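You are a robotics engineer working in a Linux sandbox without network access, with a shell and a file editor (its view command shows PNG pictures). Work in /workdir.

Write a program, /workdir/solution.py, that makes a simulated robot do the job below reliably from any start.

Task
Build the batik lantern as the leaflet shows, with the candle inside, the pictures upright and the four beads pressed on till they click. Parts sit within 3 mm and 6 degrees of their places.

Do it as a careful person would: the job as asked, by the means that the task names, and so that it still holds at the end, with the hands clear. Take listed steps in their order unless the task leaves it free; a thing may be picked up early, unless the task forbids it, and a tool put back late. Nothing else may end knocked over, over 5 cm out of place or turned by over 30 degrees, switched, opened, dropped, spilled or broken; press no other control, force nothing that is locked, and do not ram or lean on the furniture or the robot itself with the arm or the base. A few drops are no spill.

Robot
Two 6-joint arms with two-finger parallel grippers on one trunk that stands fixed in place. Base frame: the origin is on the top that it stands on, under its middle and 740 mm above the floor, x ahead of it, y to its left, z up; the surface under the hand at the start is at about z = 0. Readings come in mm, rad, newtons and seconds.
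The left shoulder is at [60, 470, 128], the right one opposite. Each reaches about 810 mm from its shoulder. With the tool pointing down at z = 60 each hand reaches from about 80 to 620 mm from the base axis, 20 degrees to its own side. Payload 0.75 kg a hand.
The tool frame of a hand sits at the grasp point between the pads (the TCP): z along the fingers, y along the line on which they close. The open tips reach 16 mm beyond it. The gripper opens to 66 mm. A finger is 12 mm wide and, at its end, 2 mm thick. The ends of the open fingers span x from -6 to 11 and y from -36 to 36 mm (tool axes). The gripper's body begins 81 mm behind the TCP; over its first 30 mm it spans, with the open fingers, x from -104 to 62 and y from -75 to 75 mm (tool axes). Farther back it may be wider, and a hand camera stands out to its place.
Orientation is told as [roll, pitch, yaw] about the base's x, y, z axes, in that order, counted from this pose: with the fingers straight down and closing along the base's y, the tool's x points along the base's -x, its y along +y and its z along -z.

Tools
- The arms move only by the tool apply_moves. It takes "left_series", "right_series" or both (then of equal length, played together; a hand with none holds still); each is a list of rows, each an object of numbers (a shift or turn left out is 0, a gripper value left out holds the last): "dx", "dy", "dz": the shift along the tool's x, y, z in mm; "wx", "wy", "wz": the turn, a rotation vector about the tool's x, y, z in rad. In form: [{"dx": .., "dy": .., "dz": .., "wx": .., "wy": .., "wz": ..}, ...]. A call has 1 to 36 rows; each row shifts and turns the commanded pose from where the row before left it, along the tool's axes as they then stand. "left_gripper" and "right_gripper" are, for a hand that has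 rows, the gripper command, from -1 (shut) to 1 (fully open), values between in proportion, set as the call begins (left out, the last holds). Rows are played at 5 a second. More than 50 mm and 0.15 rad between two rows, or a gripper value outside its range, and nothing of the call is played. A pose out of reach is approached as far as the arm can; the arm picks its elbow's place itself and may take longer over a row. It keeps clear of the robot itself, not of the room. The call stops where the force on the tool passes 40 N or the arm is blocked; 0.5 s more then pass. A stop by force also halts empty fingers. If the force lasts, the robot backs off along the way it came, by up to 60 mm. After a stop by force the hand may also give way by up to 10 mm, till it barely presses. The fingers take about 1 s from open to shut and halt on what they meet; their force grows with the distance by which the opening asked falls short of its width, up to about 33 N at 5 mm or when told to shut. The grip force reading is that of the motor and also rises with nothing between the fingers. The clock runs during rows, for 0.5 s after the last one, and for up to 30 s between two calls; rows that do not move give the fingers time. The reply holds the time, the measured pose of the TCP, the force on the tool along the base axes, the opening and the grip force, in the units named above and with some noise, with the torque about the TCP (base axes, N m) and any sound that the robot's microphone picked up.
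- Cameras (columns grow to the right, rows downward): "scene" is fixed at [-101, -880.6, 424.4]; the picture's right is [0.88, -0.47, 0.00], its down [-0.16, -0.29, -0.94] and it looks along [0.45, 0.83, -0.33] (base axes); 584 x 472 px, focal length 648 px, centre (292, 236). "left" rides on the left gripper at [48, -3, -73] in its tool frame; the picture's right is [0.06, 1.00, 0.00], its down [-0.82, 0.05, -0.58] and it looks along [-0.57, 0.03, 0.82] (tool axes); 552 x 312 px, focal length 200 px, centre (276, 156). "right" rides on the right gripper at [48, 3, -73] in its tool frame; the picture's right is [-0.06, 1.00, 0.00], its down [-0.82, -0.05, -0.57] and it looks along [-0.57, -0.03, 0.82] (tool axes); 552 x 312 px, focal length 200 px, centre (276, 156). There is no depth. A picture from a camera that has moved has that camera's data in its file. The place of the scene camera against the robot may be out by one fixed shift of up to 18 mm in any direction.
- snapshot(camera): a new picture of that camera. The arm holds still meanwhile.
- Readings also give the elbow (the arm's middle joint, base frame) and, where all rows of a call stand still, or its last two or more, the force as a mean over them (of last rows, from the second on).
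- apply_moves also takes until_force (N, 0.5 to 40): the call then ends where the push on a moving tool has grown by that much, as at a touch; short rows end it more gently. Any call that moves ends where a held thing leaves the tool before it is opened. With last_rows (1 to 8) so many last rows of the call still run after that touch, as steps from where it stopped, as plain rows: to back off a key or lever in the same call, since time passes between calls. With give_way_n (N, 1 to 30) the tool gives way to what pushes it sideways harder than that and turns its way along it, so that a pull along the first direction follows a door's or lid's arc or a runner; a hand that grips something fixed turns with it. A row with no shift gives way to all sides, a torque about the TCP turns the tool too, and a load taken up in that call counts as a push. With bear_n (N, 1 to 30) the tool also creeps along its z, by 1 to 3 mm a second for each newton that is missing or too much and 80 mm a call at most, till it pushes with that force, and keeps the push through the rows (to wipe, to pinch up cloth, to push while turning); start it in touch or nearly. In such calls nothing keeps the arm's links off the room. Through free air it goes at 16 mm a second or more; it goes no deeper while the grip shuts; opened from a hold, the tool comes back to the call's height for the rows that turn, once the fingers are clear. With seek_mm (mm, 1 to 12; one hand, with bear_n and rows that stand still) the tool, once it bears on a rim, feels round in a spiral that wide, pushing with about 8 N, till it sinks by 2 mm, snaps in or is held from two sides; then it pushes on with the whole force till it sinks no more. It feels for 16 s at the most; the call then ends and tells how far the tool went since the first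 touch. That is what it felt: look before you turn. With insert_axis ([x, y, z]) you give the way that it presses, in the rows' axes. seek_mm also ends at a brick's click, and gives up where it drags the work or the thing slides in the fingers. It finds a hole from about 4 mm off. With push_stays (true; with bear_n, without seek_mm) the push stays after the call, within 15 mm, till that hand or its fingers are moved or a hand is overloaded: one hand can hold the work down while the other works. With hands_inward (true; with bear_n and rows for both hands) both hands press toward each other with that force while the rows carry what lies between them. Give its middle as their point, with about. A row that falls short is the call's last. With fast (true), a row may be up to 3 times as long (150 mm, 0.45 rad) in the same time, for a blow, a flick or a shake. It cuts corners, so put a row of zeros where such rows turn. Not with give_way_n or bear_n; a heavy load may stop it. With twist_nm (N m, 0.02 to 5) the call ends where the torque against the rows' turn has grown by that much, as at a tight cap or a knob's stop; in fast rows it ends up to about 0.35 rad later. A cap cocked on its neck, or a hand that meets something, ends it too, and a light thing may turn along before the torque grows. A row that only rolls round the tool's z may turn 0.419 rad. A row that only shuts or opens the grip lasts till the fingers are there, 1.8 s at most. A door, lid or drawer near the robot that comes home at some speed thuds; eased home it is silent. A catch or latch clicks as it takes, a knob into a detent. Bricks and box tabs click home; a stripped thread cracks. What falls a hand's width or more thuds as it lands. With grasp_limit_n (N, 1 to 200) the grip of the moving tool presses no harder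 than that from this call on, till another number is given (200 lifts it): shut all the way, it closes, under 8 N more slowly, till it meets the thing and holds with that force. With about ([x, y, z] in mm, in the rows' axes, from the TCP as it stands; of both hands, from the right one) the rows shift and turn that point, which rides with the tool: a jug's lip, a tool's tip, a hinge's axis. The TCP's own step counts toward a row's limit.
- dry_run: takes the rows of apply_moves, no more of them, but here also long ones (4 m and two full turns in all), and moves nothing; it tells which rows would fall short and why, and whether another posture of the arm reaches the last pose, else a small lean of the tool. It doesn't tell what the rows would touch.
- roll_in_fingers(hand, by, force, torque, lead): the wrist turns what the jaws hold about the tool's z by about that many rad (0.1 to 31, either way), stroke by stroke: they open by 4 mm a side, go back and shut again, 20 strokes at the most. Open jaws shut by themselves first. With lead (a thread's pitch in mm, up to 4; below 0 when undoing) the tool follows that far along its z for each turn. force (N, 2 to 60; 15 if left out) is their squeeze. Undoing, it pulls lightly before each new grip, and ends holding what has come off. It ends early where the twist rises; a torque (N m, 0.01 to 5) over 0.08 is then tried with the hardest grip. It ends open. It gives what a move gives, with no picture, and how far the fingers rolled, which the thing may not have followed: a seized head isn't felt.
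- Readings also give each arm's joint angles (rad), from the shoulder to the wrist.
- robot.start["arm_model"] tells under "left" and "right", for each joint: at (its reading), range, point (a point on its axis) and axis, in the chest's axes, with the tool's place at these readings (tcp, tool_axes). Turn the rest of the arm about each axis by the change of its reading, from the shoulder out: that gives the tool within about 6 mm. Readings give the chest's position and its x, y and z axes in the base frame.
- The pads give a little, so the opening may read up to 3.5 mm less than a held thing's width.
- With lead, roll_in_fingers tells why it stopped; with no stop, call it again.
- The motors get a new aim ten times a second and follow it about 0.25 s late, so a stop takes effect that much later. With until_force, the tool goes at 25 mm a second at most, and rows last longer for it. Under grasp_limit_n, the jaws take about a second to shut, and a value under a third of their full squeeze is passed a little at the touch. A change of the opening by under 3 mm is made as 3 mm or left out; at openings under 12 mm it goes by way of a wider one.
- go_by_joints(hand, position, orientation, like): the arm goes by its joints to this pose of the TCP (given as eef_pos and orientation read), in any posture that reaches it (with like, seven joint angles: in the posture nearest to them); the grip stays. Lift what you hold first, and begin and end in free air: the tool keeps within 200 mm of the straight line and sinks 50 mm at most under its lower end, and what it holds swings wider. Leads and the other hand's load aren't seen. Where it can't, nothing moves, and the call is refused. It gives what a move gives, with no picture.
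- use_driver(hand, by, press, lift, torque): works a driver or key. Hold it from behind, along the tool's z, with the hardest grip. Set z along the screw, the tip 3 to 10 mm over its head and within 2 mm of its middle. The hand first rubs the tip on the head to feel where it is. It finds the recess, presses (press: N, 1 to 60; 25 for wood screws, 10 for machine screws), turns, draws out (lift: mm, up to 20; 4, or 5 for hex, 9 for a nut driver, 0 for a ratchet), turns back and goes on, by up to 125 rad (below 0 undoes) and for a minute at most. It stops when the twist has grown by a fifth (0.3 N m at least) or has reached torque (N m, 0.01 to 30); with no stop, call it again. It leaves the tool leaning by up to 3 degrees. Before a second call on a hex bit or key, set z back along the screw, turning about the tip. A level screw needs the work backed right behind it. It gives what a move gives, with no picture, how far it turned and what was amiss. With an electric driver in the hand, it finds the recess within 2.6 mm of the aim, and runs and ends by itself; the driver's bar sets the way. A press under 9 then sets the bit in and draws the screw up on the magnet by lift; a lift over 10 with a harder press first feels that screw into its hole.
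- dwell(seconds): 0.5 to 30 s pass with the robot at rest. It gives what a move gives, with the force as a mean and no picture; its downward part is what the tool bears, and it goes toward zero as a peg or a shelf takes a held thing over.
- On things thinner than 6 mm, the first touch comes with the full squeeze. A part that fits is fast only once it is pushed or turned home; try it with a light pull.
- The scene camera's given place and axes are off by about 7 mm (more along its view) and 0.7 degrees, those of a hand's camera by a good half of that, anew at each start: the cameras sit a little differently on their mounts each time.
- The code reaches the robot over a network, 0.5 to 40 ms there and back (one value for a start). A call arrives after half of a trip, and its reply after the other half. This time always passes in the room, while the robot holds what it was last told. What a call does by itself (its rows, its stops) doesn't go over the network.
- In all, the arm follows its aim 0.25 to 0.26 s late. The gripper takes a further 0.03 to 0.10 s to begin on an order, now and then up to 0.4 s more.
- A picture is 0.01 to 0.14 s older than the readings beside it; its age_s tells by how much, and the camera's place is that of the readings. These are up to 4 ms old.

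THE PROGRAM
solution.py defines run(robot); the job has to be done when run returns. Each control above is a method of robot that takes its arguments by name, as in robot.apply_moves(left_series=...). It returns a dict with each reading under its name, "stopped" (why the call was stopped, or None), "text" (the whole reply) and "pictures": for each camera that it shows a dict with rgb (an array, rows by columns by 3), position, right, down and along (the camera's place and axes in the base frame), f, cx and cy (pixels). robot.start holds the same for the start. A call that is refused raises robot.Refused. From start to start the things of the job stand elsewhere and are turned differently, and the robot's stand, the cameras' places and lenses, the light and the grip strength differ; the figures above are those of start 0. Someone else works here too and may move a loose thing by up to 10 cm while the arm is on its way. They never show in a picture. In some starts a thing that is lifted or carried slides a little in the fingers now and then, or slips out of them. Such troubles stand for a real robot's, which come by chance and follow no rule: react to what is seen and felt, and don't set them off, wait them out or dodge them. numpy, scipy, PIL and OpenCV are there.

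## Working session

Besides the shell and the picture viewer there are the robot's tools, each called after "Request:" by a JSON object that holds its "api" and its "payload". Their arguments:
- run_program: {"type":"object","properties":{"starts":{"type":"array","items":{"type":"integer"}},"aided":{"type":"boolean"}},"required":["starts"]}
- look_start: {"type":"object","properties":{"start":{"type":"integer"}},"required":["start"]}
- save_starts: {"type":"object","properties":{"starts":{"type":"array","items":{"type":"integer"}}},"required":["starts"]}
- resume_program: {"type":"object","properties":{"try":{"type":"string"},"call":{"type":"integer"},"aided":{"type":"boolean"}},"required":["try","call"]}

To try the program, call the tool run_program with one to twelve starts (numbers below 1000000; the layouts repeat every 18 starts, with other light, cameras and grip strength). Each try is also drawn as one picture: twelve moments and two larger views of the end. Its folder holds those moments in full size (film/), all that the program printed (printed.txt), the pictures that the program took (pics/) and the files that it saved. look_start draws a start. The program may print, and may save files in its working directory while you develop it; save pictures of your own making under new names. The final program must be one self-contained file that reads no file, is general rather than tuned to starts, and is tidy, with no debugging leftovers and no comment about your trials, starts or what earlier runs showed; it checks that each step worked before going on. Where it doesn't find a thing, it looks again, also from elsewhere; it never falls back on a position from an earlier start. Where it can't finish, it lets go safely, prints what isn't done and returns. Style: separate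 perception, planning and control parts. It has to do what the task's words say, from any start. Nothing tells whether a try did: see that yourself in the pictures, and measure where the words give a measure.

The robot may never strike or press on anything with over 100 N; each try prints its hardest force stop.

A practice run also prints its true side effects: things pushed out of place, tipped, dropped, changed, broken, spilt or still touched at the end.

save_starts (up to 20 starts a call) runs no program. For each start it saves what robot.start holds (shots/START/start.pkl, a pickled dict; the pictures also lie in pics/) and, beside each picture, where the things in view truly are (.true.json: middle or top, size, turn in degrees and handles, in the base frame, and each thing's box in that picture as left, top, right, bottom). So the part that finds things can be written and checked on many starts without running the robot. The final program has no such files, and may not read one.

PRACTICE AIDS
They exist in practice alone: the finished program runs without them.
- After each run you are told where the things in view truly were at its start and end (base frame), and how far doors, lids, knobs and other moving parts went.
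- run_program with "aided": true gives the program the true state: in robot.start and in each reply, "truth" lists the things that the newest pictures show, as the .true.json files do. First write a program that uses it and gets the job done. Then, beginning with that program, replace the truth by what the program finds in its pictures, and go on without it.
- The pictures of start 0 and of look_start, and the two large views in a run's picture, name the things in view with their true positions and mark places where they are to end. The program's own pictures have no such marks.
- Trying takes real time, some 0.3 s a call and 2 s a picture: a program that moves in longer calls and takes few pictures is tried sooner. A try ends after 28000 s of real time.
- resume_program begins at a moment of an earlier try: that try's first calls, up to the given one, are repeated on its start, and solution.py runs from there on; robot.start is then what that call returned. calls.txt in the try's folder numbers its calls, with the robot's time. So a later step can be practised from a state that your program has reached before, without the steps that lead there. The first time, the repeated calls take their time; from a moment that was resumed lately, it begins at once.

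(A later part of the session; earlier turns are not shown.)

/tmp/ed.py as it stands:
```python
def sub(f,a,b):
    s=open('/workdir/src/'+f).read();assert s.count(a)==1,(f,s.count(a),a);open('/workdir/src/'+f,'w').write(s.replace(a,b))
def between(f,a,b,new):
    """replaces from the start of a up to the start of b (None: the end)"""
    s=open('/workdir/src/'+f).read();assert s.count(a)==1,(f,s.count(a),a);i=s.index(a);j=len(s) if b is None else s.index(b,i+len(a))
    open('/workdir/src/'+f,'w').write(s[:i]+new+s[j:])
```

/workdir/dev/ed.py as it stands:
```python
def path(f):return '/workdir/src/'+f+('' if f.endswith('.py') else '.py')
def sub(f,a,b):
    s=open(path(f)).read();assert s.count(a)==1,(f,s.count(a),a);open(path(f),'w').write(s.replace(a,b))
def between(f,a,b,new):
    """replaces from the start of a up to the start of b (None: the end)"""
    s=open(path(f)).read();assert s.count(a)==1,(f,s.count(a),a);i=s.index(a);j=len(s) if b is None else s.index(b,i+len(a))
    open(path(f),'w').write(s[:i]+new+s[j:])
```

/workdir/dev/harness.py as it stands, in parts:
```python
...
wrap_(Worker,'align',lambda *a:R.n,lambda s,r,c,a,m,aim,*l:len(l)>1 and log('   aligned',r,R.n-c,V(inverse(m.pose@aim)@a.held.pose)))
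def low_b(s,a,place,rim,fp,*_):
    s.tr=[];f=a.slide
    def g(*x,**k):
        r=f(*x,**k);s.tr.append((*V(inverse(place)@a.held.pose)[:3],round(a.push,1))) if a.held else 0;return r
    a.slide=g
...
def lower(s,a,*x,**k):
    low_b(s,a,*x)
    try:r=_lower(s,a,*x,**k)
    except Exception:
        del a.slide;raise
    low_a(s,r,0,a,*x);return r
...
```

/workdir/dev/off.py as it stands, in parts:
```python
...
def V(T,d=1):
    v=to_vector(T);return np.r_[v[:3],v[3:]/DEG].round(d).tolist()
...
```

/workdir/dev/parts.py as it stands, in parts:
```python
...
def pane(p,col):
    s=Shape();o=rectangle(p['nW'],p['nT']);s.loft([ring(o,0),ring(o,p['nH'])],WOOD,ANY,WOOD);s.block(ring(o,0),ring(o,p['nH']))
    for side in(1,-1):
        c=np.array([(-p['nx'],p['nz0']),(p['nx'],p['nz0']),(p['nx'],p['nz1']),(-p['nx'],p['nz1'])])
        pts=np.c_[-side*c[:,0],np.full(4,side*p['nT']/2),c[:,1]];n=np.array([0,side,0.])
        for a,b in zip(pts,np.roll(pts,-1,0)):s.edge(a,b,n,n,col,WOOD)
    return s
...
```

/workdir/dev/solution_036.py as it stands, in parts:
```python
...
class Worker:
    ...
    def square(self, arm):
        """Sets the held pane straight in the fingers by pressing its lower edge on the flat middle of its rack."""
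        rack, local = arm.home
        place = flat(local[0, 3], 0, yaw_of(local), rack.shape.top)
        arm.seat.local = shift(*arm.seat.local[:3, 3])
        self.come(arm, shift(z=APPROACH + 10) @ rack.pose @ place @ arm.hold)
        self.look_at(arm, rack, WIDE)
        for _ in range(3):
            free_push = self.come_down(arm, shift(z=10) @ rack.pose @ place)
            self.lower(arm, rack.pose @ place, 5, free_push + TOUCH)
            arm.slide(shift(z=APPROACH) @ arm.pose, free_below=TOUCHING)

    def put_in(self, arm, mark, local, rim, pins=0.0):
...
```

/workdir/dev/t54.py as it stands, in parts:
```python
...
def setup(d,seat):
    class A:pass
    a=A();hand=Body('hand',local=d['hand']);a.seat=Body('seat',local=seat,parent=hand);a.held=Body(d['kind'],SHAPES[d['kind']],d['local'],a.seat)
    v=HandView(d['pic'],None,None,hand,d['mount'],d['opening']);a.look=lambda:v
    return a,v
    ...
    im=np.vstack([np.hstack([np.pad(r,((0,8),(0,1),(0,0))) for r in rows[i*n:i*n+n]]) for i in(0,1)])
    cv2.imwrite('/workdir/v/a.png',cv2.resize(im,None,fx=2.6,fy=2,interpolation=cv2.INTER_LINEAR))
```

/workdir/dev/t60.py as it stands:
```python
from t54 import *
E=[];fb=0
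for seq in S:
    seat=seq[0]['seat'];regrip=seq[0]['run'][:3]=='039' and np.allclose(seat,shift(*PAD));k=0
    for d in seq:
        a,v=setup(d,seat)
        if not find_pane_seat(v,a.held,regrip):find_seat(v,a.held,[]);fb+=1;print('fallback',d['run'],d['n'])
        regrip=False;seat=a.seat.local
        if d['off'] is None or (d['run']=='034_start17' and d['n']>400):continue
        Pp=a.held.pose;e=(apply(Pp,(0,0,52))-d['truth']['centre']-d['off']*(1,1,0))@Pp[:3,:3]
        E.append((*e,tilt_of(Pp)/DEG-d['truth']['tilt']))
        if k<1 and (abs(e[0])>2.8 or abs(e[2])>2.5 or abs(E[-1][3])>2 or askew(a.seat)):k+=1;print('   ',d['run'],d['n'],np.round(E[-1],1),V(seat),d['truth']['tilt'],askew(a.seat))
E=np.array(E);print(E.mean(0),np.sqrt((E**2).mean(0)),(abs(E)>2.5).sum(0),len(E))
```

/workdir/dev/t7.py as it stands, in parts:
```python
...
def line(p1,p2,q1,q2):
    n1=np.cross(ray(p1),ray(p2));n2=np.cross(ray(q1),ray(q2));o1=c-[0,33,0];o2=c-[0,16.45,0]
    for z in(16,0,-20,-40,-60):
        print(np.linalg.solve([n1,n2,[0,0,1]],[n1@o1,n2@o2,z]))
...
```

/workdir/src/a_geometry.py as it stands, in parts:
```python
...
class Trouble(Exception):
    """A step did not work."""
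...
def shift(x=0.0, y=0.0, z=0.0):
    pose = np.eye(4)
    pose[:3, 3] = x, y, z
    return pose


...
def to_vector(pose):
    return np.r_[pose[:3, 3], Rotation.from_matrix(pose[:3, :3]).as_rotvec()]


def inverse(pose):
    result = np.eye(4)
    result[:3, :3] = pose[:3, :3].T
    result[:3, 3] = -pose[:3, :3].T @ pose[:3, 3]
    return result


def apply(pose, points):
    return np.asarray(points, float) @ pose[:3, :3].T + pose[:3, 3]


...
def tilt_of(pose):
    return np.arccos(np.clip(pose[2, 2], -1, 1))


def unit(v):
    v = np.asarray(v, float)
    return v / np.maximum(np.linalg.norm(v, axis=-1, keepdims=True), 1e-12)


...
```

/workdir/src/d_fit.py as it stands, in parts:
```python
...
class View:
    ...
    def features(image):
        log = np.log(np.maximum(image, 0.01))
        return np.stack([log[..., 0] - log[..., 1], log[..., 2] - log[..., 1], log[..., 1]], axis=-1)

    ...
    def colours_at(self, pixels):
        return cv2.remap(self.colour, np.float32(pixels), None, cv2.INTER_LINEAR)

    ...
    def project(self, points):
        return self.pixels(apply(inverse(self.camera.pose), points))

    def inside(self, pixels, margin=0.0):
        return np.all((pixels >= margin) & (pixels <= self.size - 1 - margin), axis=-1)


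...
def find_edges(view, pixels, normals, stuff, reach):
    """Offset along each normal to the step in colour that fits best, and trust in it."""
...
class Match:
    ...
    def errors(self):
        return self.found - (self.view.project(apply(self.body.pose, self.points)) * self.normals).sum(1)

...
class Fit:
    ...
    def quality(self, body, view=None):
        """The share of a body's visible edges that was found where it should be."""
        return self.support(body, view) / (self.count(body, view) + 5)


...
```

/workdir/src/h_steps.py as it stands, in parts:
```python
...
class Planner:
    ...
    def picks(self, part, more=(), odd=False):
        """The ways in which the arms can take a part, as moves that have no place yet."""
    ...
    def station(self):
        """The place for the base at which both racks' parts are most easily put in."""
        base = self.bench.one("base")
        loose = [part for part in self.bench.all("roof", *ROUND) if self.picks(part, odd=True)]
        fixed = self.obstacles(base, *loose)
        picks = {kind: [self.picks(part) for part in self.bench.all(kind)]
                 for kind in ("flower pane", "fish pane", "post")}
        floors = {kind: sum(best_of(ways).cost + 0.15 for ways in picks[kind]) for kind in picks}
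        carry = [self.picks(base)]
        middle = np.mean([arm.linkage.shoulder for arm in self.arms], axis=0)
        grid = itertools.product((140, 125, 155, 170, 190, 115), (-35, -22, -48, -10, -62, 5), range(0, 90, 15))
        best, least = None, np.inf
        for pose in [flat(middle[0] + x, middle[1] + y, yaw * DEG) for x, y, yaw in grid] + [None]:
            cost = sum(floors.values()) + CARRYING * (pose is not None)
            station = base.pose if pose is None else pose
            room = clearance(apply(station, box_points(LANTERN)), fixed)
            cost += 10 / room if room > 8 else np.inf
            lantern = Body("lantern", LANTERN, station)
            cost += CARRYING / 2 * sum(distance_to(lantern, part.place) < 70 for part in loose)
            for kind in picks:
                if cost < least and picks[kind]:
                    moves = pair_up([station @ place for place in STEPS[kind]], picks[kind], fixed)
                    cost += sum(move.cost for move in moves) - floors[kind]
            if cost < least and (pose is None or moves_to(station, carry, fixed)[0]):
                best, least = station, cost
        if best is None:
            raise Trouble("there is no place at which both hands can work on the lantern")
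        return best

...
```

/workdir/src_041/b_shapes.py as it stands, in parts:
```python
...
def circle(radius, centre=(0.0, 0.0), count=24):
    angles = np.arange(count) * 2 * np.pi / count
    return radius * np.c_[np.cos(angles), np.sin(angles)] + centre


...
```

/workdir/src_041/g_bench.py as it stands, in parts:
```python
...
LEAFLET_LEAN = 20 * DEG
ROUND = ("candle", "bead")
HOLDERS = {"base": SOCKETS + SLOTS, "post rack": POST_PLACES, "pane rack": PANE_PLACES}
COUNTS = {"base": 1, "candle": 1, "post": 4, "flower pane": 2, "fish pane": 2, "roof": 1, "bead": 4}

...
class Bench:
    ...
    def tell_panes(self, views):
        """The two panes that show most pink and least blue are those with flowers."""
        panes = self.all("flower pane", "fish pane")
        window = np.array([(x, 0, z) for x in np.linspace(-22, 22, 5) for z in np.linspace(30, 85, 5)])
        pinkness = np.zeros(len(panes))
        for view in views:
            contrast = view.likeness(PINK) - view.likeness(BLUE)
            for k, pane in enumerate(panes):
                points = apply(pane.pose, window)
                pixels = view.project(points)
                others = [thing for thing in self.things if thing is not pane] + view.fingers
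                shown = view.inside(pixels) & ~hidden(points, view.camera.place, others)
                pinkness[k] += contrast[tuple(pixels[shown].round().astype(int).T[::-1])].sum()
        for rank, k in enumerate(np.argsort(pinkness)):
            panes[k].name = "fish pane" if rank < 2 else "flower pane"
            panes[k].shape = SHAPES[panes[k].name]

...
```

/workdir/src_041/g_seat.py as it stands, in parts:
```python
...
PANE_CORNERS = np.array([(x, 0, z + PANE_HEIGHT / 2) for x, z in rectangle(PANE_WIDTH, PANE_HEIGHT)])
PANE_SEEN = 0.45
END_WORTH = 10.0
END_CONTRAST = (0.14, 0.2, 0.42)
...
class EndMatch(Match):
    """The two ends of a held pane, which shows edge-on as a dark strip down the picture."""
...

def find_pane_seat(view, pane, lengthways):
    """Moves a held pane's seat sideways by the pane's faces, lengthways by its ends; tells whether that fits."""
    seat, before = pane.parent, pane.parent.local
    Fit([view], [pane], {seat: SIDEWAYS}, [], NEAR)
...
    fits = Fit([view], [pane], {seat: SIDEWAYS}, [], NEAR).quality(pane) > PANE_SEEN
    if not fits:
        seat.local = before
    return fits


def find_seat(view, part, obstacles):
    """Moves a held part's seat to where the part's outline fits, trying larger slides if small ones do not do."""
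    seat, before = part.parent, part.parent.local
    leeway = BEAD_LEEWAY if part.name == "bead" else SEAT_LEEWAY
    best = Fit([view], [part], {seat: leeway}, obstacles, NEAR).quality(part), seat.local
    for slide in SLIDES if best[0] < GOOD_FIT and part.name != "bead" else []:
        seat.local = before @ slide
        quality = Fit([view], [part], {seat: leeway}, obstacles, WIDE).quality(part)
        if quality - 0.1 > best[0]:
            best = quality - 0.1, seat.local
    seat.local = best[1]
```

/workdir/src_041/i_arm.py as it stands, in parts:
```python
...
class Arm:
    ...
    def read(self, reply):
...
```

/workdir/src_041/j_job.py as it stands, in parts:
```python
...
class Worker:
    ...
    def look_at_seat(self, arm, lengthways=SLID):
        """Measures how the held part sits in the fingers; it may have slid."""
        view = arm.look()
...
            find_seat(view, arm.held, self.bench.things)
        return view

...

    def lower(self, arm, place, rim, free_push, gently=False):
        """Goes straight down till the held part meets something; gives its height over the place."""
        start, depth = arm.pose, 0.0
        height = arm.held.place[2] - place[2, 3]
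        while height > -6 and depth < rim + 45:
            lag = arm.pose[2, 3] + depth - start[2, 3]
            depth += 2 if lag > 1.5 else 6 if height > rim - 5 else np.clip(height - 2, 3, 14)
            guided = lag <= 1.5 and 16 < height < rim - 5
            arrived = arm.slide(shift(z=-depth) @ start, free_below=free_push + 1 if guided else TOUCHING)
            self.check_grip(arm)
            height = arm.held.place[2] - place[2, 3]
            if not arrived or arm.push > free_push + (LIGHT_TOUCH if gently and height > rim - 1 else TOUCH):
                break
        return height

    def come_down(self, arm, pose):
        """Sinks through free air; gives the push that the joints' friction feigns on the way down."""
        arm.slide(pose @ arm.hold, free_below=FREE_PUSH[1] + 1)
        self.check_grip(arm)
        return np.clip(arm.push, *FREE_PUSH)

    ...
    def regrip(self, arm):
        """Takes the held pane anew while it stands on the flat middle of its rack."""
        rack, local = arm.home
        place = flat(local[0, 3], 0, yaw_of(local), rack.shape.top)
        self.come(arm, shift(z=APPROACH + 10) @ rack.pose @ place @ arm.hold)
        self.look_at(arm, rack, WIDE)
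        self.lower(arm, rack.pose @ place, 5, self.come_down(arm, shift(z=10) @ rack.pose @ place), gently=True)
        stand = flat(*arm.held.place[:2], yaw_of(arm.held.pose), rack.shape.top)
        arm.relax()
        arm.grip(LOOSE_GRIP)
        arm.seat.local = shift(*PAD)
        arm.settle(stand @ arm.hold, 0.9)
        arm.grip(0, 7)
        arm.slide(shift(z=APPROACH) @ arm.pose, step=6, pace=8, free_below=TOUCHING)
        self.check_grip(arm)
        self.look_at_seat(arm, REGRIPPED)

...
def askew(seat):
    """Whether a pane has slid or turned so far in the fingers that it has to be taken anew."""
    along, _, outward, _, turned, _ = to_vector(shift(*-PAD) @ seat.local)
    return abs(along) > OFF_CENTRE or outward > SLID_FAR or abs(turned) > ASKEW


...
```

```bash
cd /workdir && awk '$1>=474 && $1<520' runs/043_start102/trace.txt | head -22 | cut -c1-330; cd dev;  export OMP_NUM_THREADS=1 OPENBLAS_NUM_THREADS=1 && python t50.py && cat > t61.py <<'EOF'
from t54 import *
ims=[]
for arg in sys.argv[1:]:
    run,n=arg.split(':');n=int(n)
    seq=[q for q in S if any(d['run']==run and d['n']==n for d in q)][0];d=[d for d in seq if d['n']==n][0]
    a,v=setup(d,shift(*PAD));Fit([v],[a.held],{a.seat:SIDEWAYS},[],NEAR);m=EndMatch(v,a.held,[],2)
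    px=v.project(apply(a.held.pose,m.points));f=px+m.errors()[:,None]*m.normals
    x0=int(px[1][0])-22;y0=150
    im=np.clip(v.image[y0:y0+110,x0:x0+44]*np.array(TABLE_GREEN)*2,0,255).astype(np.uint8)[...,::-1];im=cv2.resize(im,None,fx=6,fy=6,interpolation=cv2.INTER_NEAREST)
    for r,c in((px[1],(0,255,255)),(f[1],(255,0,255))):
        u=((r+0.5-(x0,y0))*6).astype(int);cv2.line(im,(0,u[1]),(45,u[1]),c,1);cv2.circle(im,tuple(u.tolist()),1,c,-1)
    cv2.putText(im,arg,(2,650),0,.5,(0,0,255),1);ims.append(im)
    L=px[1]+np.arange(-28,10,3)[:,None]*m.normals[1]
    print(arg,v.colours_at(L[None])[0].T)
cv2.imwrite('/workdir/v/a.png',np.hstack(ims))
EOF
python t61.py 043_start102:393 043_start102:472 043_start102:474 040_start5:298
```

```text
474     seat [3.7, -0.9, 35.5, 0.0, 0.1, 0.2] q 0.47 n 108 err[-4, 0, -23] tilt0
474     look base q 0.74 0.74 n 610 moved [0.2, 0.3, -0.1, 0.1, -0.0, 0.2] err[-6, 0, 0] tilt0
477     seat [3.8, -1.5, 59.2, 0.2, 0.1, 0.7] q 0.46 n 94 err[-2, 1, -47] tilt0
477     look base q 0.74 0.74 n 542 moved [0.1, -0.1, 0.2, 0.0, -0.1, -0.1] err[-6, 0, 0] tilt0
477    aligned False 13 [2.0, -0.6, -22.6, 0.1, 0.2, -0.4]
480     seat [10.7, -1.0, 51.6, -0.5, 24.1, 1.2] q 0.58 n 100 err[-20, -9, -38] tilt0
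480     look base q 0.72 0.72 n 427 moved [0.6, -0.2, -0.1, 0.0, -0.4, -0.1] err[-7, 1, 0] tilt0
480 TROUBLE REGRIP [10.7, -1.0, 51.6, -0.5, 24.1, 1.2]
483     look pane rack q 0.94 0.94 n 95 moved [-0.0, -1.3, -0.2, 0.0, 0.0, 0.2] err[-6, 1, 0] tilt0
488    LOWER fish pane h -8.3 free 2.5 [(0.7, -0.9, 4.2, 2.6), (1.4, -0.7, -1.7, 2.6), (1.3, -0.9, -4.6, 3.1), (1.5, -0.4, -8.3, 2.9)]
494 TROUBLE the fish pane slipped out of the fingers.
188 837
043_start102:393 [[ 0.47  0.44  0.45  0.38  0.4   0.49  0.43  0.41  0.44  0.39  0.17  0.16  0.14]
 [-0.05 -0.09 -0.25 -0.03 -0.    0.09  0.06  0.05  0.06  0.02  0.22  0.2   0.18]
 [-1.73 -1.74 -1.68 -1.37 -1.41 -1.44 -1.32 -1.32 -1.29 -1.25  0.08  0.09  0.11]]
043_start102:472 [[ 0.5   0.47  0.42  0.38  0.44  0.45  0.47  0.42  0.36  0.39  0.03 -0.01 -0.02]
 [-0.07 -0.22 -0.04 -0.08 -0.03  0.04  0.05 -0.01 -0.   -0.04  0.04 -0.   -0.03]
 [-1.79 -1.84 -1.52 -1.52 -1.44 -1.49 -1.41 -1.29 -1.15 -1.26 -0.07  0.05  0.  ]]
043_start102:474 [[ 0.49  0.58  0.45  0.45  0.49  0.47  0.45  0.38  0.39  0.39  0.03  0.03 -0.  ]
 [-0.04 -0.   -0.17  0.1  -0.03  0.02 -0.04 -0.04 -0.1  -0.02  0.04  0.01 -0.01]
 [-1.82 -1.88 -1.82 -1.5  -1.67 -1.51 -1.41 -1.31 -1.35 -1.3  -0.09 -0.    0.04]]
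040_start5:298 [[ 0.45  0.44  0.44  0.4   0.39  0.4   0.39  0.4   0.4   0.25  0.07  0.08  0.09]
 [ 0.07  0.03 -0.02  0.01  0.04  0.03  0.07  0.07  0.02 -0.07  0.01  0.02  0.01]
 [-1.68 -1.68 -1.61 -1.52 -1.51 -1.45 -1.38 -1.31 -1.25 -1.03 -0.15 -0.13 -0.2 ]]
```

View /workdir/v/a.png

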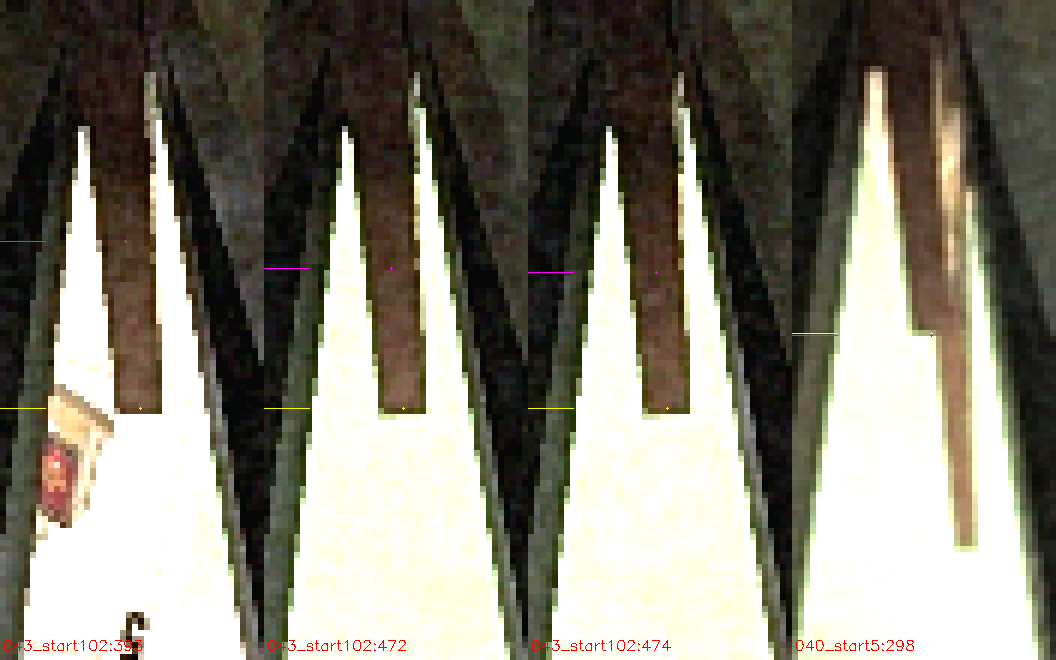

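```bash
cd /workdir/dev && cat > t62.py <<'EOF'
from t54 import *
import load
P=dict(c=0.15,dark=9,cross=1,search=28,q=0.08)
class EM(Match):
    def __init__(self, view, body, obstacles, reach):
        self.view, self.body = view, body
        rows = view.project(apply(body.pose, PANE_CORNERS))[:, 1]
        self.points = PANE_CORNERS[[rows.argmin(), rows.argmax()]]
        pixels = view.project(apply(body.pose, self.points))
        inner = view.project(apply(body.pose, self.points[1] * (-0.85, 1, 1)))
        self.normals = unit(pixels - inner)
        steps = np.arange(-P['search'], P['search'] + 1)
        lines = pixels[:, None] + steps[:, None] * self.normals[:, None]
        smooth = cv2.GaussianBlur(view.image,(0,0),P.get('blur',0.8))
        before, after = [cv2.remap(smooth,np.float32(lines + k * self.normals[:, None]),None,cv2.INTER_LINEAR,borderMode=cv2.BORDER_REPLICATE) for k in (-2, 2)]
        dark = (((view.features(before) - COLOUR_MEAN[BURNT]) / COLOUR_SPREAD[BURNT]) ** 2).sum(-1) < P['dark']
        change = np.abs(after - before).max(-1)
        ends = dark & (change > P['c']) & (change >= np.roll(change, -1, axis=1))
        pixels = pixels + steps[ends.argmax(1), None] * self.normals
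        offsets, trust = find_edges(view, pixels, self.normals, np.full((2, 2), ANY), 1.5)
        self.found = (pixels * self.normals).sum(1) + offsets * (trust > 0)
        self.trust = END_WORTH * ends.any(1)*view.inside(view.project(apply(body.pose, self.points)), 2)
        self.outward = np.zeros(2)
OLD=load.EndMatch
def find(view,pane,lengthways):
    seat=pane.parent
    q0=Fit([view], [pane], {seat: SIDEWAYS}, [], NEAR).quality(pane);before=seat.local
    Fit([view], [pane], {seat: lengthways}, [], (40, 20, 8, 2), match=OLD if P.get('old') else EM)
    q=Fit([view], [pane], {seat: SIDEWAYS}, [], NEAR).quality(pane)
    if q<q0-P['q']:seat.local=before;return q0,q,True
    return q0,q,False
LOW={}
def lows(run):
    if run not in LOW:LOW[run]=[int(l.split()[0]) for l in open('/workdir/runs/%s/trace.txt'%run) if ' LOWER ' in l or 'aligned False' in l]
    return LOW[run]
def run(label,show):
    E=[];rej=0;D=[]
    for seq in S:
        seat=seq[0]['seat'];regrip=seq[0]['run'][:3]in('039','040','043') and np.allclose(seat,shift(*PAD));k=0;n0=None
        for d in seq:
            if d['run']=='039_start11' and d['n']>405:continue
            first=n0 is None or any(n0<=n<d['n'] for n in lows(d['run']));n0=d['n']
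            a,v=setup(d,seat);q=find(v,a.held,REGRIPPED if regrip else SLID_AND_TURNED if first else SLID);regrip=False;rej+=q[2]
            ch=to_vector(inverse(seat)@a.seat.local);seat=a.seat.local
            if d['off'] is None or (d['run']=='034_start17' and d['n']>400):continue
            Pp=a.held.pose;e=(apply(Pp,(0,0,52))-d['truth']['centre']-d['off']*(1,1,0))@Pp[:3,:3]
            E.append((*e,tilt_of(Pp)/DEG-d['truth']['tilt']))
            if abs(ch[2])>4 and abs(e[2])<2.5:D.append(q[1]-q[0])
            if show and k<1 and (abs(e[0])>3 or abs(e[2])>3 or abs(E[-1][3])>2.5):k+=1;print('   ',d['run'],d['n'],first,np.round(E[-1],1),V(seat),d['truth']['tilt'],np.round(q,2))
    E=np.array(E)
    print(label,'rms',np.sqrt((E**2).mean(0)),'>2.5:',(abs(E)>2.5).sum(0),'>6',(abs(E)>6).sum(0),'of',len(E),'rej',rej,'dq of true slides',np.sort(D)[:4],len(D),flush=True)
if __name__=='__main__':
  for w in sys.argv[1:]:
    P.update(eval('dict(%s)'%w.strip('!')));run(w,'!' in w)
EOF
export OMP_NUM_THREADS=1 OPENBLAS_NUM_THREADS=1; (python t62.py 'old=1,q=1' 'old=1,q=.1' 'old=0,q=1,c=.22'> /tmp/a.txt 2>&1 &  python t62.py 'q=1,c=.15!' 'c=.1' > /tmp/b.txt 2>&1; wait); cat /tmp/a.txt /tmp/b.txt
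```

```text
old=1,q=1 rms [2.87 0.77 6.81 0.56] >2.5: [27  7 26  2] >6 [ 7  0 22  1] of 710 rej 0 dq of true slides [-0.01  0.02  0.04  0.05] 15
old=1,q=.1 rms [1.   0.74 0.81 0.45] >2.5: [10  6  4  1] >6 [0 0 1 0] of 710 rej 20 dq of true slides [-0.01  0.02  0.04  0.05] 15
old=0,q=1,c=.22 rms [1.97 0.74 2.17 0.58] >2.5: [23  6 29  6] >6 [ 4  0 11  0] of 710 rej 0 dq of true slides [-0.01  0.02  0.04  0.05] 17
    035_start24 407 True [-0.1 -0.5  6.3  0.7] [3.9, 0.5, 7.1, 0.7, -0.4, -0.3] 1 [0.8  0.74 0.  ]
    035_start25 356 True [-1.7  0.2 21.7 -0.2] [3.3, 1.0, -9.5, 0.2, -0.4, -0.4] 1 [0.86 0.39 0.  ]
    035_start26 390 False [-3.8  0.   2.9 -2.7] [4.2, 0.2, 14.7, -0.8, 0.4, 0.4] 4 [0.8  0.75 0.  ]
    035_start27 226 True [ 1.4  0.5  3.9 -0.2] [3.2, 0.2, 7.8, 0.4, 0.0, -0.1] 1 [0.78 0.73 0.  ]
    037_start39 581 True [-1.5 -0.7  4.7  1.2] [4.4, -0.2, 8.1, 0.3, 2.0, -0.1] 1 [0.7  0.67 0.  ]
    039_start16 258 True [ 0.9  0.9 14.7 -0.2] [3.7, 0.2, -1.8, 0.3, 0.5, -0.2] 1 [0.71 0.48 0.  ]
    040_start39 263 True [-3.7  2.6 -0.2  0.4] [4.8, -0.3, 12.6, 0.2, -0.0, 0.0] 1 [0.69 0.72 0.  ]
    040_start39 453 False [-1.1 -0.6  3.2  0.1] [4.1, -0.2, 7.7, 0.2, -0.7, -0.2] 0 [0.7  0.72 0.  ]
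    041_start39 419 False [ 0.6 -0.2  3.8 -0.6] [4.4, -0.1, 8.7, 0.3, 0.8, -0.1] 1 [0.68 0.69 0.  ]
q=1,c=.15! rms [0.99 0.74 1.59 0.46] >2.5: [ 9  6 17  1] >6 [0 0 6 0] of 710 rej 0 dq of true slides [-0.01  0.04  0.05  0.05] 16
c=.1 rms [0.98 0.74 0.87 0.43] >2.5: [9 6 9 1] >6 [0 0 1 0] of 710 rej 0 dq of true slides [-0.01  0.03  0.04  0.05] 16
```

```bash
cd /workdir/dev && export OMP_NUM_THREADS=1 OPENBLAS_NUM_THREADS=1; (python t62.py 'old=1,q=.04' 'old=0,q=.04,c=.1!' 'q=1,c=.05' > /tmp/a.txt 2>&1 &  python t62.py 'q=1,c=.07!' 'q=.04,c=.07' 'c=.085,q=.04,dark=6' > /tmp/b.txt 2>&1; wait); cat /tmp/a.txt /tmp/b.txt
```

```text
old=1,q=.04 rms [0.97 0.74 0.75 0.42] >2.5: [7 6 1 1] >6 [0 0 0 0] of 710 rej 27 dq of true slides [-0.01  0.02  0.05  0.07] 14
    035_start26 390 False [-3.3 -0.2 -0.2 -2.7] [4.2, -0.0, 17.8, -0.9, 0.4, 0.5] 4 [0.8  0.75 1.  ]
    040_start39 263 True [-3.7  2.6 -0.2  0.4] [4.8, -0.3, 12.6, 0.2, -0.0, 0.0] 1 [0.69 0.72 0.  ]
    041_start39 419 False [ 0.6 -0.2  3.8 -0.6] [4.4, -0.1, 8.7, 0.3, 0.8, -0.1] 1 [0.68 0.69 0.  ]
old=0,q=.04,c=.1! rms [0.98 0.74 0.8  0.43] >2.5: [9 6 5 1] >6 [0 0 0 0] of 710 rej 7 dq of true slides [-0.01  0.03  0.05  0.07] 14
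q=1,c=.05 rms [ 5.44  1.31 19.86  1.71] >2.5: [194  37 303  61] >6 [ 66   5 279  21] of 710 rej 0 dq of true slides [-0.17 -0.01  0.02  0.03] 14
    035_start24 407 True [-0.1 -0.5  6.3  0.7] [3.9, 0.5, 7.1, 0.7, -0.4, -0.3] 1 [0.8  0.74 0.  ]
    035_start26 390 False [-3.8  0.   2.9 -2.7] [4.2, 0.2, 14.7, -0.8, 0.4, 0.4] 4 [0.8  0.75 0.  ]
    035_start27 226 True [ 1.4  0.5  3.9 -0.2] [3.2, 0.2, 7.8, 0.4, 0.0, -0.1] 1 [0.78 0.73 0.  ]
    035_start27 447 True [  1.7   2.3 -22.9   1.6] [4.2, -0.3, 15.4, -0.9, 1.5, -0.4] 0 [0.4  0.42 0.  ]
    040_start39 263 True [-3.7  2.6 -0.2  0.4] [4.8, -0.3, 12.6, 0.2, -0.0, 0.0] 1 [0.69 0.72 0.  ]
    040_start5 256 False [  4.9  -2.1 -32.1   0.6] [3.5, -2.4, 44.2, 0.3, -0.1, 0.3] 0 [0.72 0.33 0.  ]
    040_start5 311 True [ 3.7 -0.6 -1.8  0.6] [4.4, -0.5, 13.5, 0.8, -0.1, -0.2] 0 [0.69 0.73 0.  ]
    040_start5 395 False [ 1.8 -0.6 -1.2  2.5] [3.4, -0.3, 12.6, 0.5, -2.9, -0.2] 0 [0.72 0.72 0.  ]
    041_start24 321 True [ 2.8 -1.4 -1.7  2.8] [3.9, -0.7, 13.2, 1.2, -3.3, -0.4] 1 [0.75 0.76 0.  ]
    041_start39 419 False [ 0.6 -0.2  3.8 -0.6] [4.4, -0.1, 8.7, 0.3, 0.8, -0.1] 1 [0.68 0.69 0.  ]
    043_start102 322 True [  0.9  -2.  -18.   -0.3] [4.2, -1.0, 28.6, 0.1, -0.4, 0.8] 1 [0.75 0.48 0.  ]
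    043_start102 340 False [  2.7  -0.9 -31.5  -0.1] [3.8, -0.6, 43.5, -0.2, -0.1, -0.6] 1 [0.73 0.51 0.  ]
    043_start102 393 True [  1.2  -0.5 -25.5   0.7] [4.4, -0.8, 36.9, 0.0, -0.7, 0.1] 1 [0.77 0.51 0.  ]
    043_start102 410 False [  1.1  -0.8 -14.5  -0.2] [4.3, -0.9, 27.1, 0.1, -0.0, 0.5] 1 [0.75 0.48 0.  ]
    043_start102 466 False [  0.7  -0.4 -18.    0.2] [4.0, -0.8, 29.7, 0.1, 0.1, 0.3] 0 [0.67 0.43 0.  ]
q=1,c=.07! rms [1.15 0.79 4.96 0.51] >2.5: [23  6 34  4] >6 [ 0  0 24  0] of 710 rej 0 dq of true slides [-0.01  0.03  0.04  0.05] 17
q=.04,c=.07 rms [1.03 0.74 1.18 0.49] >2.5: [14  5  7  3] >6 [0 0 1 0] of 710 rej 39 dq of true slides [-0.01  0.03  0.05  0.07] 14
c=.085,q=.04,dark=6 rms [0.99 0.74 0.79 0.46] >2.5: [11  6  4  3] >6 [0 0 0 0] of 710 rej 9 dq of true slides [-0.01  0.03  0.05  0.07] 14
```

```bash
cd /workdir/dev && export OMP_NUM_THREADS=1 OPENBLAS_NUM_THREADS=1; python - <<'EOF'
s=open('t62.py').read()
s=s.replace("steps[ends.argmax(1), None]","steps[(ends/(1+np.abs(steps+P.get('b',0)))).argmax(1), None]")
s=s.replace("ends = dark &","""if P.get('log'):
            b2,a2=[view.colours_at(lines + k * self.normals[:, None]) for k in (-2, 2)];dark=dark&(np.linalg.norm((a2-b2)/END_CONTRAST,axis=-1)>P['log'])
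        ends = dark &""")
open('t63.py','w').write(s)
EOF
(python t63.py 'q=1,c=.1!' 'q=.04' 'q=1,c=.085,b=2' > /tmp/a.txt 2>&1 &  python t63.py 'q=1,c=.07' 'q=1,c=.07,log=1!' 'q=.04' > /tmp/b.txt 2>&1; wait); cat /tmp/a.txt /tmp/b.txt
```

```text
    035_start20 263 False [-3.7  0.4  1.8 -0.5] [4.3, 0.1, 9.9, -0.2, 0.9, 0.1] 1 [0.79 0.79 0.  ]
    035_start24 407 True [-0.1 -0.5  6.3  0.7] [3.9, 0.5, 7.1, 0.7, -0.4, -0.3] 1 [0.8  0.74 0.  ]
    035_start26 384 True [-0.9  0.4  7.4  0.4] [4.0, 0.4, 10.4, 0.5, -0.1, -0.3] 1 [0.76 0.68 0.  ]
    035_start27 226 True [ 1.4  0.5  3.9 -0.2] [3.2, 0.2, 7.8, 0.4, 0.0, -0.1] 1 [0.78 0.73 0.  ]
    037_start39 588 False [-2.5  0.2 10.7  1.5] [4.3, 0.0, 8.3, 0.4, 1.2, -0.2] 0 [0.71 0.68 0.  ]
    039_start11 394 False [-3.1  0.2  2.6  1. ] [3.6, 0.0, 9.5, -0.1, -0.8, 0.1] 0 [0.73 0.73 0.  ]
    040_start35 297 False [ 1.1  0.2  4.3 -0.2] [3.5, 0.0, 11.5, 0.4, -0.0, 0.2] 1 [0.78 0.78 0.  ]
    040_start39 263 True [-3.7  2.6 -0.2  0.4] [4.8, -0.3, 12.6, 0.2, -0.0, 0.0] 1 [0.69 0.72 0.  ]
    041_start26 384 True [0.1 0.8 5.6 0.3] [4.1, 0.4, 12.3, 0.4, 0.1, -0.3] 1 [0.68 0.71 0.  ]
    041_start39 419 False [ 0.6 -0.2  3.8 -0.6] [4.4, -0.1, 8.7, 0.3, 0.8, -0.1] 1 [0.68 0.69 0.  ]
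q=1,c=.1! rms [1.05 0.74 1.38 0.48] >2.5: [12  6 23  1] >6 [0 0 9 0] of 710 rej 0 dq of true slides [-0.01  0.03  0.04  0.05] 14
q=.04 rms [1.06 0.74 1.28 0.47] >2.5: [12  6 21  1] >6 [0 0 7 0] of 710 rej 7 dq of true slides [-0.01  0.03  0.05  0.07] 12
q=1,c=.085,b=2 rms [0.99 0.74 0.94 0.45] >2.5: [ 9  6 10  1] >6 [0 0 2 0] of 710 rej 0 dq of true slides [-0.01  0.03  0.04  0.04] 16
q=1,c=.07 rms [1.07 0.73 1.64 0.49] >2.5: [17  5 24  1] >6 [ 0  0 10  0] of 710 rej 0 dq of true slides [-0.01  0.03  0.04  0.05] 14
    035_start24 407 True [-0.1 -0.5  6.3  0.7] [3.9, 0.5, 7.1, 0.7, -0.4, -0.3] 1 [0.8  0.74 0.  ]
    035_start26 384 True [-0.9  0.4  7.4  0.4] [4.0, 0.4, 10.4, 0.5, -0.1, -0.3] 1 [0.76 0.68 0.  ]
    035_start27 226 True [ 1.4  0.5  3.9 -0.2] [3.2, 0.2, 7.8, 0.4, 0.0, -0.1] 1 [0.78 0.73 0.  ]
    037_start39 588 False [-3.3  0.3 11.1  2.3] [4.4, 0.1, 7.8, 0.3, 2.0, -0.2] 0 [0.67 0.64 0.  ]
    040_start26 464 False [-3.2  0.7  1.2 -1.9] [4.1, 0.1, 15.0, -0.2, 2.1, 0.1] 2 [0.74 0.74 0.  ]
    040_start35 297 False [ 1.1  0.2  4.3 -0.2] [3.5, 0.0, 11.5, 0.4, -0.0, 0.2] 1 [0.78 0.78 0.  ]
    040_start39 263 True [-3.7  2.6 -0.2  0.4] [4.8, -0.3, 12.6, 0.2, -0.0, 0.0] 1 [0.69 0.72 0.  ]
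    040_start39 453 False [-1.1 -0.6  3.2  0.1] [4.1, -0.2, 7.7, 0.2, -0.7, -0.2] 0 [0.7  0.72 0.  ]
    041_start26 384 True [0.1 0.8 5.6 0.3] [4.1, 0.4, 12.3, 0.4, 0.1, -0.3] 1 [0.68 0.71 0.  ]
    041_start39 419 False [ 0.6 -0.2  3.8 -0.6] [4.4, -0.1, 8.7, 0.3, 0.8, -0.1] 1 [0.68 0.69 0.  ]
q=1,c=.07,log=1! rms [1.07 0.74 1.42 0.56] >2.5: [17  6 22  1] >6 [0 0 9 0] of 710 rej 0 dq of true slides [-0.01  0.03  0.04  0.05] 14
q=.04 rms [1.05 0.74 1.35 0.52] >2.5: [13  6 20  1] >6 [0 0 7 0] of 710 rej 8 dq of true slides [-0.01  0.03  0.05  0.07] 12
```

```bash
cd /workdir/dev && export OMP_NUM_THREADS=1 OPENBLAS_NUM_THREADS=1; python - <<'EOF'
s=open('t62.py').read()
a=s.index("        smooth = ");b=s.index("        pixels = pixels + steps[")
s=s[:a]+'''        smooth = cv2.GaussianBlur(view.image,(0,0),P.get('blur',0.8))
        before, after = [cv2.remap(smooth,np.float32(lines + k * self.normals[:, None]),None,cv2.INTER_LINEAR,borderMode=cv2.BORDER_REPLICATE) for k in (-2, 2)]
        f=lambda x:view.features(x+P.get('floor',0))
        dark = (((view.features(before) - COLOUR_MEAN[BURNT]) / COLOUR_SPREAD[BURNT]) ** 2).sum(-1) < P['dark']
        change = np.linalg.norm((f(after) - f(before)) / END_CONTRAST, axis=-1)
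        ends = dark & (change > P['c']) & (change >= np.roll(change, -1, axis=1))
'''+s[b:]
open('t64.py','w').write(s)
EOF
(python t64.py 'q=.04,dark=6,c=1,blur=.6' 'blur=1' 'blur=1,c=.85!' > /tmp/a.txt 2>&1 &  python t64.py 'q=.04,dark=6,floor=.1,c=.65,blur=.8' 'floor=.1,c=.75,blur=.8' 'floor=.05,c=.8,blur=.8!' > /tmp/b.txt 2>&1; wait); cat /tmp/a.txt /tmp/b.txt
```

```text
q=.04,dark=6,c=1,blur=.6 rms [0.96 0.74 0.79 0.42] >2.5: [7 6 5 1] >6 [0 0 0 0] of 710 rej 27 dq of true slides [-0.01  0.02  0.05  0.07] 14
blur=1 rms [1.02 0.74 1.58 0.51] >2.5: [14  6 11  1] >6 [0 0 6 0] of 710 rej 15 dq of true slides [-0.01  0.05  0.07  0.07] 13
    035_start24 407 True [ 0.1 -0.6  4.5  0.5] [4.0, 0.2, 8.9, 0.6, -0.3, -0.1] 1 [0.8  0.78 0.  ]
    035_start26 390 False [-3.3 -0.2 -0.2 -2.7] [4.2, -0.0, 17.8, -0.9, 0.4, 0.5] 4 [0.8  0.75 1.  ]
    035_start27 447 True [  1.3   2.6 -18.7   1.5] [4.2, -0.1, 11.2, -0.8, 1.4, -0.4] 0 [0.4  0.41 0.  ]
    037_start39 581 True [-0.7 -0.7  4.2  0.4] [4.3, -0.2, 8.7, 0.3, 1.1, -0.1] 1 [0.7  0.74 0.  ]
    040_start39 263 True [-3.7  2.6 -0.2  0.4] [4.8, -0.3, 12.6, 0.2, -0.0, 0.0] 1 [0.69 0.72 0.  ]
    041_start39 419 False [ 0.6 -0.2  3.8 -0.6] [4.4, -0.1, 8.7, 0.3, 0.8, -0.1] 1 [0.68 0.69 0.  ]
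blur=1,c=.85! rms [0.98 0.74 1.63 0.44] >2.5: [ 9  6 11  1] >6 [0 0 6 0] of 710 rej 20 dq of true slides [-0.01  0.05  0.07  0.07] 13
q=.04,dark=6,floor=.1,c=.65,blur=.8 rms [0.99 0.74 1.68 0.44] >2.5: [8 5 8 1] >6 [0 0 6 0] of 710 rej 40 dq of true slides [-0.01  0.05  0.07  0.07] 13
floor=.1,c=.75,blur=.8 rms [0.99 0.74 1.61 0.44] >2.5: [ 8  5 10  1] >6 [0 0 4 0] of 710 rej 38 dq of true slides [-0.01  0.05  0.07  0.08] 14
    035_start24 407 True [ 0.1 -0.6  4.5  0.5] [4.0, 0.2, 8.9, 0.6, -0.3, -0.1] 1 [0.8  0.78 0.  ]
    035_start26 390 False [-3.3 -0.2 -0.2 -2.7] [4.2, -0.0, 17.8, -0.9, 0.4, 0.5] 4 [0.8  0.75 1.  ]
    035_start27 447 True [  1.3   2.6 -18.7   1.5] [4.2, -0.1, 11.2, -0.8, 1.4, -0.4] 0 [0.4  0.41 0.  ]
    037_start39 581 True [-1.5 -0.7  4.7  1.2] [4.4, -0.2, 8.1, 0.3, 2.0, -0.1] 1 [0.7  0.67 0.  ]
    040_start39 263 True [-3.7  2.6 -0.2  0.4] [4.8, -0.3, 12.6, 0.2, -0.0, 0.0] 1 [0.69 0.72 0.  ]
    041_start39 419 False [ 0.6 -0.2  3.8 -0.6] [4.4, -0.1, 8.7, 0.3, 0.8, -0.1] 1 [0.68 0.69 0.  ]
floor=.05,c=.8,blur=.8! rms [0.98 0.74 1.59 0.45] >2.5: [ 8  6 10  1] >6 [0 0 6 0] of 710 rej 40 dq of true slides [-0.01  0.05  0.07  0.08] 13
```

```bash
cd /workdir/dev && cat > /tmp/e.py <<'EOF'
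import sys;sys.path.insert(0,'/workdir/dev')
from ed import *
between('g_seat','def find_pane_seat','def find_seat','''def find_pane_seat(view, pane, lengthways):
    """Moves a held pane's seat sideways by the pane's faces, lengthways by its ends; tells whether that fits.

    What the ends say is not believed where it makes the whole outline fit worse.
    """
    seat = pane.parent
    unmoved = Fit([view], [pane], {seat: SIDEWAYS}, [], NEAR).quality(pane), seat.local
    Fit([view], [pane], {seat: lengthways}, [], (40, 20, 8, 2), match=EndMatch)
    moved = Fit([view], [pane], {seat: SIDEWAYS}, [], NEAR).quality(pane), seat.local
    quality, seat.local = moved if moved[0] > unmoved[0] - 0.04 else unmoved
    return quality > PANE_SEEN


''')
sub('j_job','def lower(self, arm, place, rim, free_push, gently=False):','def lower(self, arm, place, rim, free_push, gently=False, beyond=6):')
sub('j_job','while height > -6 and','while height > -beyond and')
sub('j_job','''        self.lower(arm, rack.pose @ place, 5, self.come_down(arm, shift(z=10) @ rack.pose @ place), gently=True)
''','''        free_push = self.come_down(arm, shift(z=10) @ rack.pose @ place)
        if self.lower(arm, rack.pose @ place, 5, free_push, gently=True, beyond=30) <= -30:
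            raise Trouble(f"the {arm.held.name} did not come to stand on its rack")
''')
EOF
python /tmp/e.py; sed -i "s/def low_b(s,a,place,rim,fp,\*_):/def low_b(s,a,place,rim,fp,*_):/" harness.py; export OMP_NUM_THREADS=1 OPENBLAS_NUM_THREADS=1; sed -i 's/find_pane_seat(v,a.held,regrip)/find_pane_seat(v,a.held,REGRIPPED if regrip else SLID_AND_TURNED)/; s/\[:3\]==.039./[:3] in ("039","040","043")/' t60.py; python t60.py | cut -c1-130
```

```text
    035_start20 253 [ 0.9 -0.1 -0.7  2.3] [3.9, -0.2, 12.5, 0.3, -2.1, -0.1] 0 False
    035_start26 390 [-3.5  0.   2.7 -2.8] [4.1, 0.2, 14.9, -0.8, 0.2, 0.4] 4 False
    039_start11 409 [ 0.6  0.  -0.4 -0.7] [-0.4, -0.1, 11.4, 0.1, -5.5, 0.1] 7 True
    039_start11 436 [ -6.    0.9   0.8 -12.1] [-4.0, -0.2, 8.1, 0.4, -8.2, 0.3] 20 True
    039_start11 452 [ 0.7  0.9  1.  -0.2] [-14.2, -0.1, 12.0, 0.1, -0.0, 0.1] 1 True
    039_start11 543 [-5.1 -0.9  1.5 -6.6] [-1.1, -0.6, 10.1, 1.7, -9.4, 0.3] 19 True
    039_start11 582 [ 0.2  0.2 -0.4  2.4] [-1.7, -0.1, 13.9, 0.1, -1.7, 0.1] 0 False
    040_start39 263 [-3.7  2.6 -0.2  0.4] [4.8, -0.3, 12.6, 0.2, -0.0, 0.0] 1 False
    041_start35 282 [-2.8  0.7  0.7  0.5] [4.2, 0.0, 10.0, 0.2, 0.8, 0.2] 1 False
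    041_start39 419 [ 0.8 -0.3  2.9 -0.7] [4.4, -0.1, 9.7, 0.3, 0.6, -0.1] 1 False
[-0.42  0.08  0.39  0.15] [1.17 0.74 0.84 1.2 ] [16  6  4  8] 740
```

```bash
cd /workdir/dev && cat > /tmp/e.py <<'EOF'
import sys;sys.path.insert(0,'/workdir/dev')
from ed import *
between('g_seat','def find_pane_seat',None,'''def fit_pane_seat(view, pane, lengthways):
    """Moves a held pane's seat sideways by the pane's faces and lengthways by its ends; gives the fit's quality.

    What the ends say is not believed where it makes the whole outline fit worse.
    """
    seat = pane.parent
    unmoved = Fit([view], [pane], {seat: SIDEWAYS}, [], NEAR).quality(pane), seat.local
    Fit([view], [pane], {seat: lengthways}, [], (40, 20, 8, 2), match=EndMatch)
    moved = Fit([view], [pane], {seat: SIDEWAYS}, [], NEAR).quality(pane), seat.local
    quality, seat.local = moved if moved[0] > unmoved[0] - 0.04 else unmoved
    return quality


def find_seat(view, part, obstacles, lengthways):
    """Moves a held part's seat to where the part's outline fits, trying larger slides if small ones do not do."""
    seat, before = part.parent, part.parent.local
    leeway = BEAD_LEEWAY if part.name == "bead" else SEAT_LEEWAY
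    if part.name in PANES:
        best = fit_pane_seat(view, part, lengthways), seat.local
    else:
        best = Fit([view], [part], {seat: leeway}, obstacles, NEAR).quality(part), seat.local
    for slide in SLIDES if best[0] < GOOD_FIT and part.name != "bead" else []:
        seat.local = before @ slide
        quality = Fit([view], [part], {seat: leeway}, obstacles, WIDE).quality(part)
        if quality - 0.1 > best[0]:
            best = quality - 0.1, seat.local
    seat.local = best[1]
''')
sub('g_seat','PANE_SEEN = 0.45\n','')
sub('j_job','''        if not (HANDLING[arm.held.name].thin and find_pane_seat(view, arm.held, lengthways)):
            find_seat(view, arm.held, self.bench.things)
''','''        find_seat(view, arm.held, self.bench.things, lengthways)
''')
sub('g_bench','ROUND = ("candle", "bead")\n','ROUND = ("candle", "bead")\nPANES = ("flower pane", "fish pane")\n')
sub('g_bench','self.all("flower pane", "fish pane")','self.all(*PANES)')
sub('h_steps','''        picks = {kind: [self.picks(part) for part in self.bench.all(kind)]
                 for kind in ("flower pane", "fish pane", "post")}
''','''        picks = {kind: [self.picks(part) for part in self.bench.all(kind)] for kind in (*PANES, "post")}
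''')
EOF
python /tmp/e.py; export OMP_NUM_THREADS=1 OPENBLAS_NUM_THREADS=1; cat > t60.py <<'EOF'
from t54 import *
E=[];fb=0
for seq in S:
    seat=seq[0]['seat'];regrip=seq[0]['run'][:3] in ("039","040","043") and np.allclose(seat,shift(*PAD));k=0
    if seq[0]['run']=='039_start11' and seq[0]['n']>380:seat=shift(*PAD);regrip=False
    for d in seq:
        a,v=setup(d,seat);t=time.time()
        find_seat(v,a.held,[],REGRIPPED if regrip else SLID_AND_TURNED);slow=time.time()-t>0.5
        regrip=False;seat=a.seat.local
        if d['off'] is None or (d['run']=='034_start17' and d['n']>400):continue
        Pp=a.held.pose;e=(apply(Pp,(0,0,52))-d['truth']['centre']-d['off']*(1,1,0))@Pp[:3,:3]
        E.append((*e,tilt_of(Pp)/DEG-d['truth']['tilt']))
        if slow or k<1 and (abs(e[0])>2.8 or abs(e[2])>2.5 or abs(E[-1][3])>2 or askew(a.seat)):k+=1;print('   ',d['run'],d['n'],slow,np.round(E[-1],1),V(seat),d['truth']['tilt'],askew(a.seat))
E=np.array(E);print(E.mean(0),np.sqrt((E**2).mean(0)),(abs(E)>2.5).sum(0),len(E))
EOF
sed -i '1a import time' t60.py; python t60.py | cut -c1-130
```

```text
    035_start20 253 False [ 0.9 -0.1 -0.7  2.3] [3.9, -0.2, 12.5, 0.3, -2.1, -0.1] 0 False
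    035_start26 390 False [-3.5  0.   2.7 -2.8] [4.1, 0.2, 14.9, -0.8, 0.2, 0.4] 4 False
    039_start11 386 False [-0.8 -0.8  1.4  2.2] [3.4, -0.0, 10.2, 0.0, -2.0, 0.1] 0 False
    039_start11 430 False [-2.8  0.4  3.3  2.8] [3.1, 0.0, 10.5, 0.1, -3.9, -0.0] 1 False
    039_start11 452 True [-11.1   1.1  10.1   5.7] [2.3, 0.1, 3.2, 0.2, -7.3, -0.2] 1 True
    039_start11 460 True [-1.3  0.4  4.3 10.5] [-4.7, 0.1, 5.9, 0.1, -20.8, 0.0] 10 True
    039_start11 522 True [-1.9  1.1  9.  -0.5] [5.5, 0.7, 2.9, -0.3, -0.2, -0.1] 1 False
    039_start11 537 False [-2.8 -0.4  2.4  0.9] [3.4, 0.0, 10.3, 0.1, -1.9, 0.1] 1 False
    039_start11 559 False [-3.7 -0.   2.7  2.1] [3.2, 0.0, 10.5, 0.1, -3.2, 0.0] 1 False
    040_start39 252 True [-10.    1.2   6.7   2.9] [11.1, 0.2, 3.8, 0.2, 3.5, 0.2] 1 False
    040_start39 263 False [-3.7  2.6 -0.2  0.4] [4.8, -0.3, 12.6, 0.2, -0.0, 0.0] 1 False
    041_start24 244 True [ 1.3  1.1 -0.  -0.3] [3.2, -0.1, 11.2, 0.1, -0.2, -0.0] 1 False
    041_start35 282 False [-2.8  0.7  0.7  0.5] [4.2, 0.0, 10.0, 0.2, 0.8, 0.2] 1 False
    041_start39 419 False [ 0.8 -0.3  2.9 -0.7] [4.4, -0.1, 9.7, 0.3, 0.6, -0.1] 1 False
[-0.53  0.09  0.51  0.27] [1.43 0.75 1.13 1.31] [26  6 16 19] 740
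```

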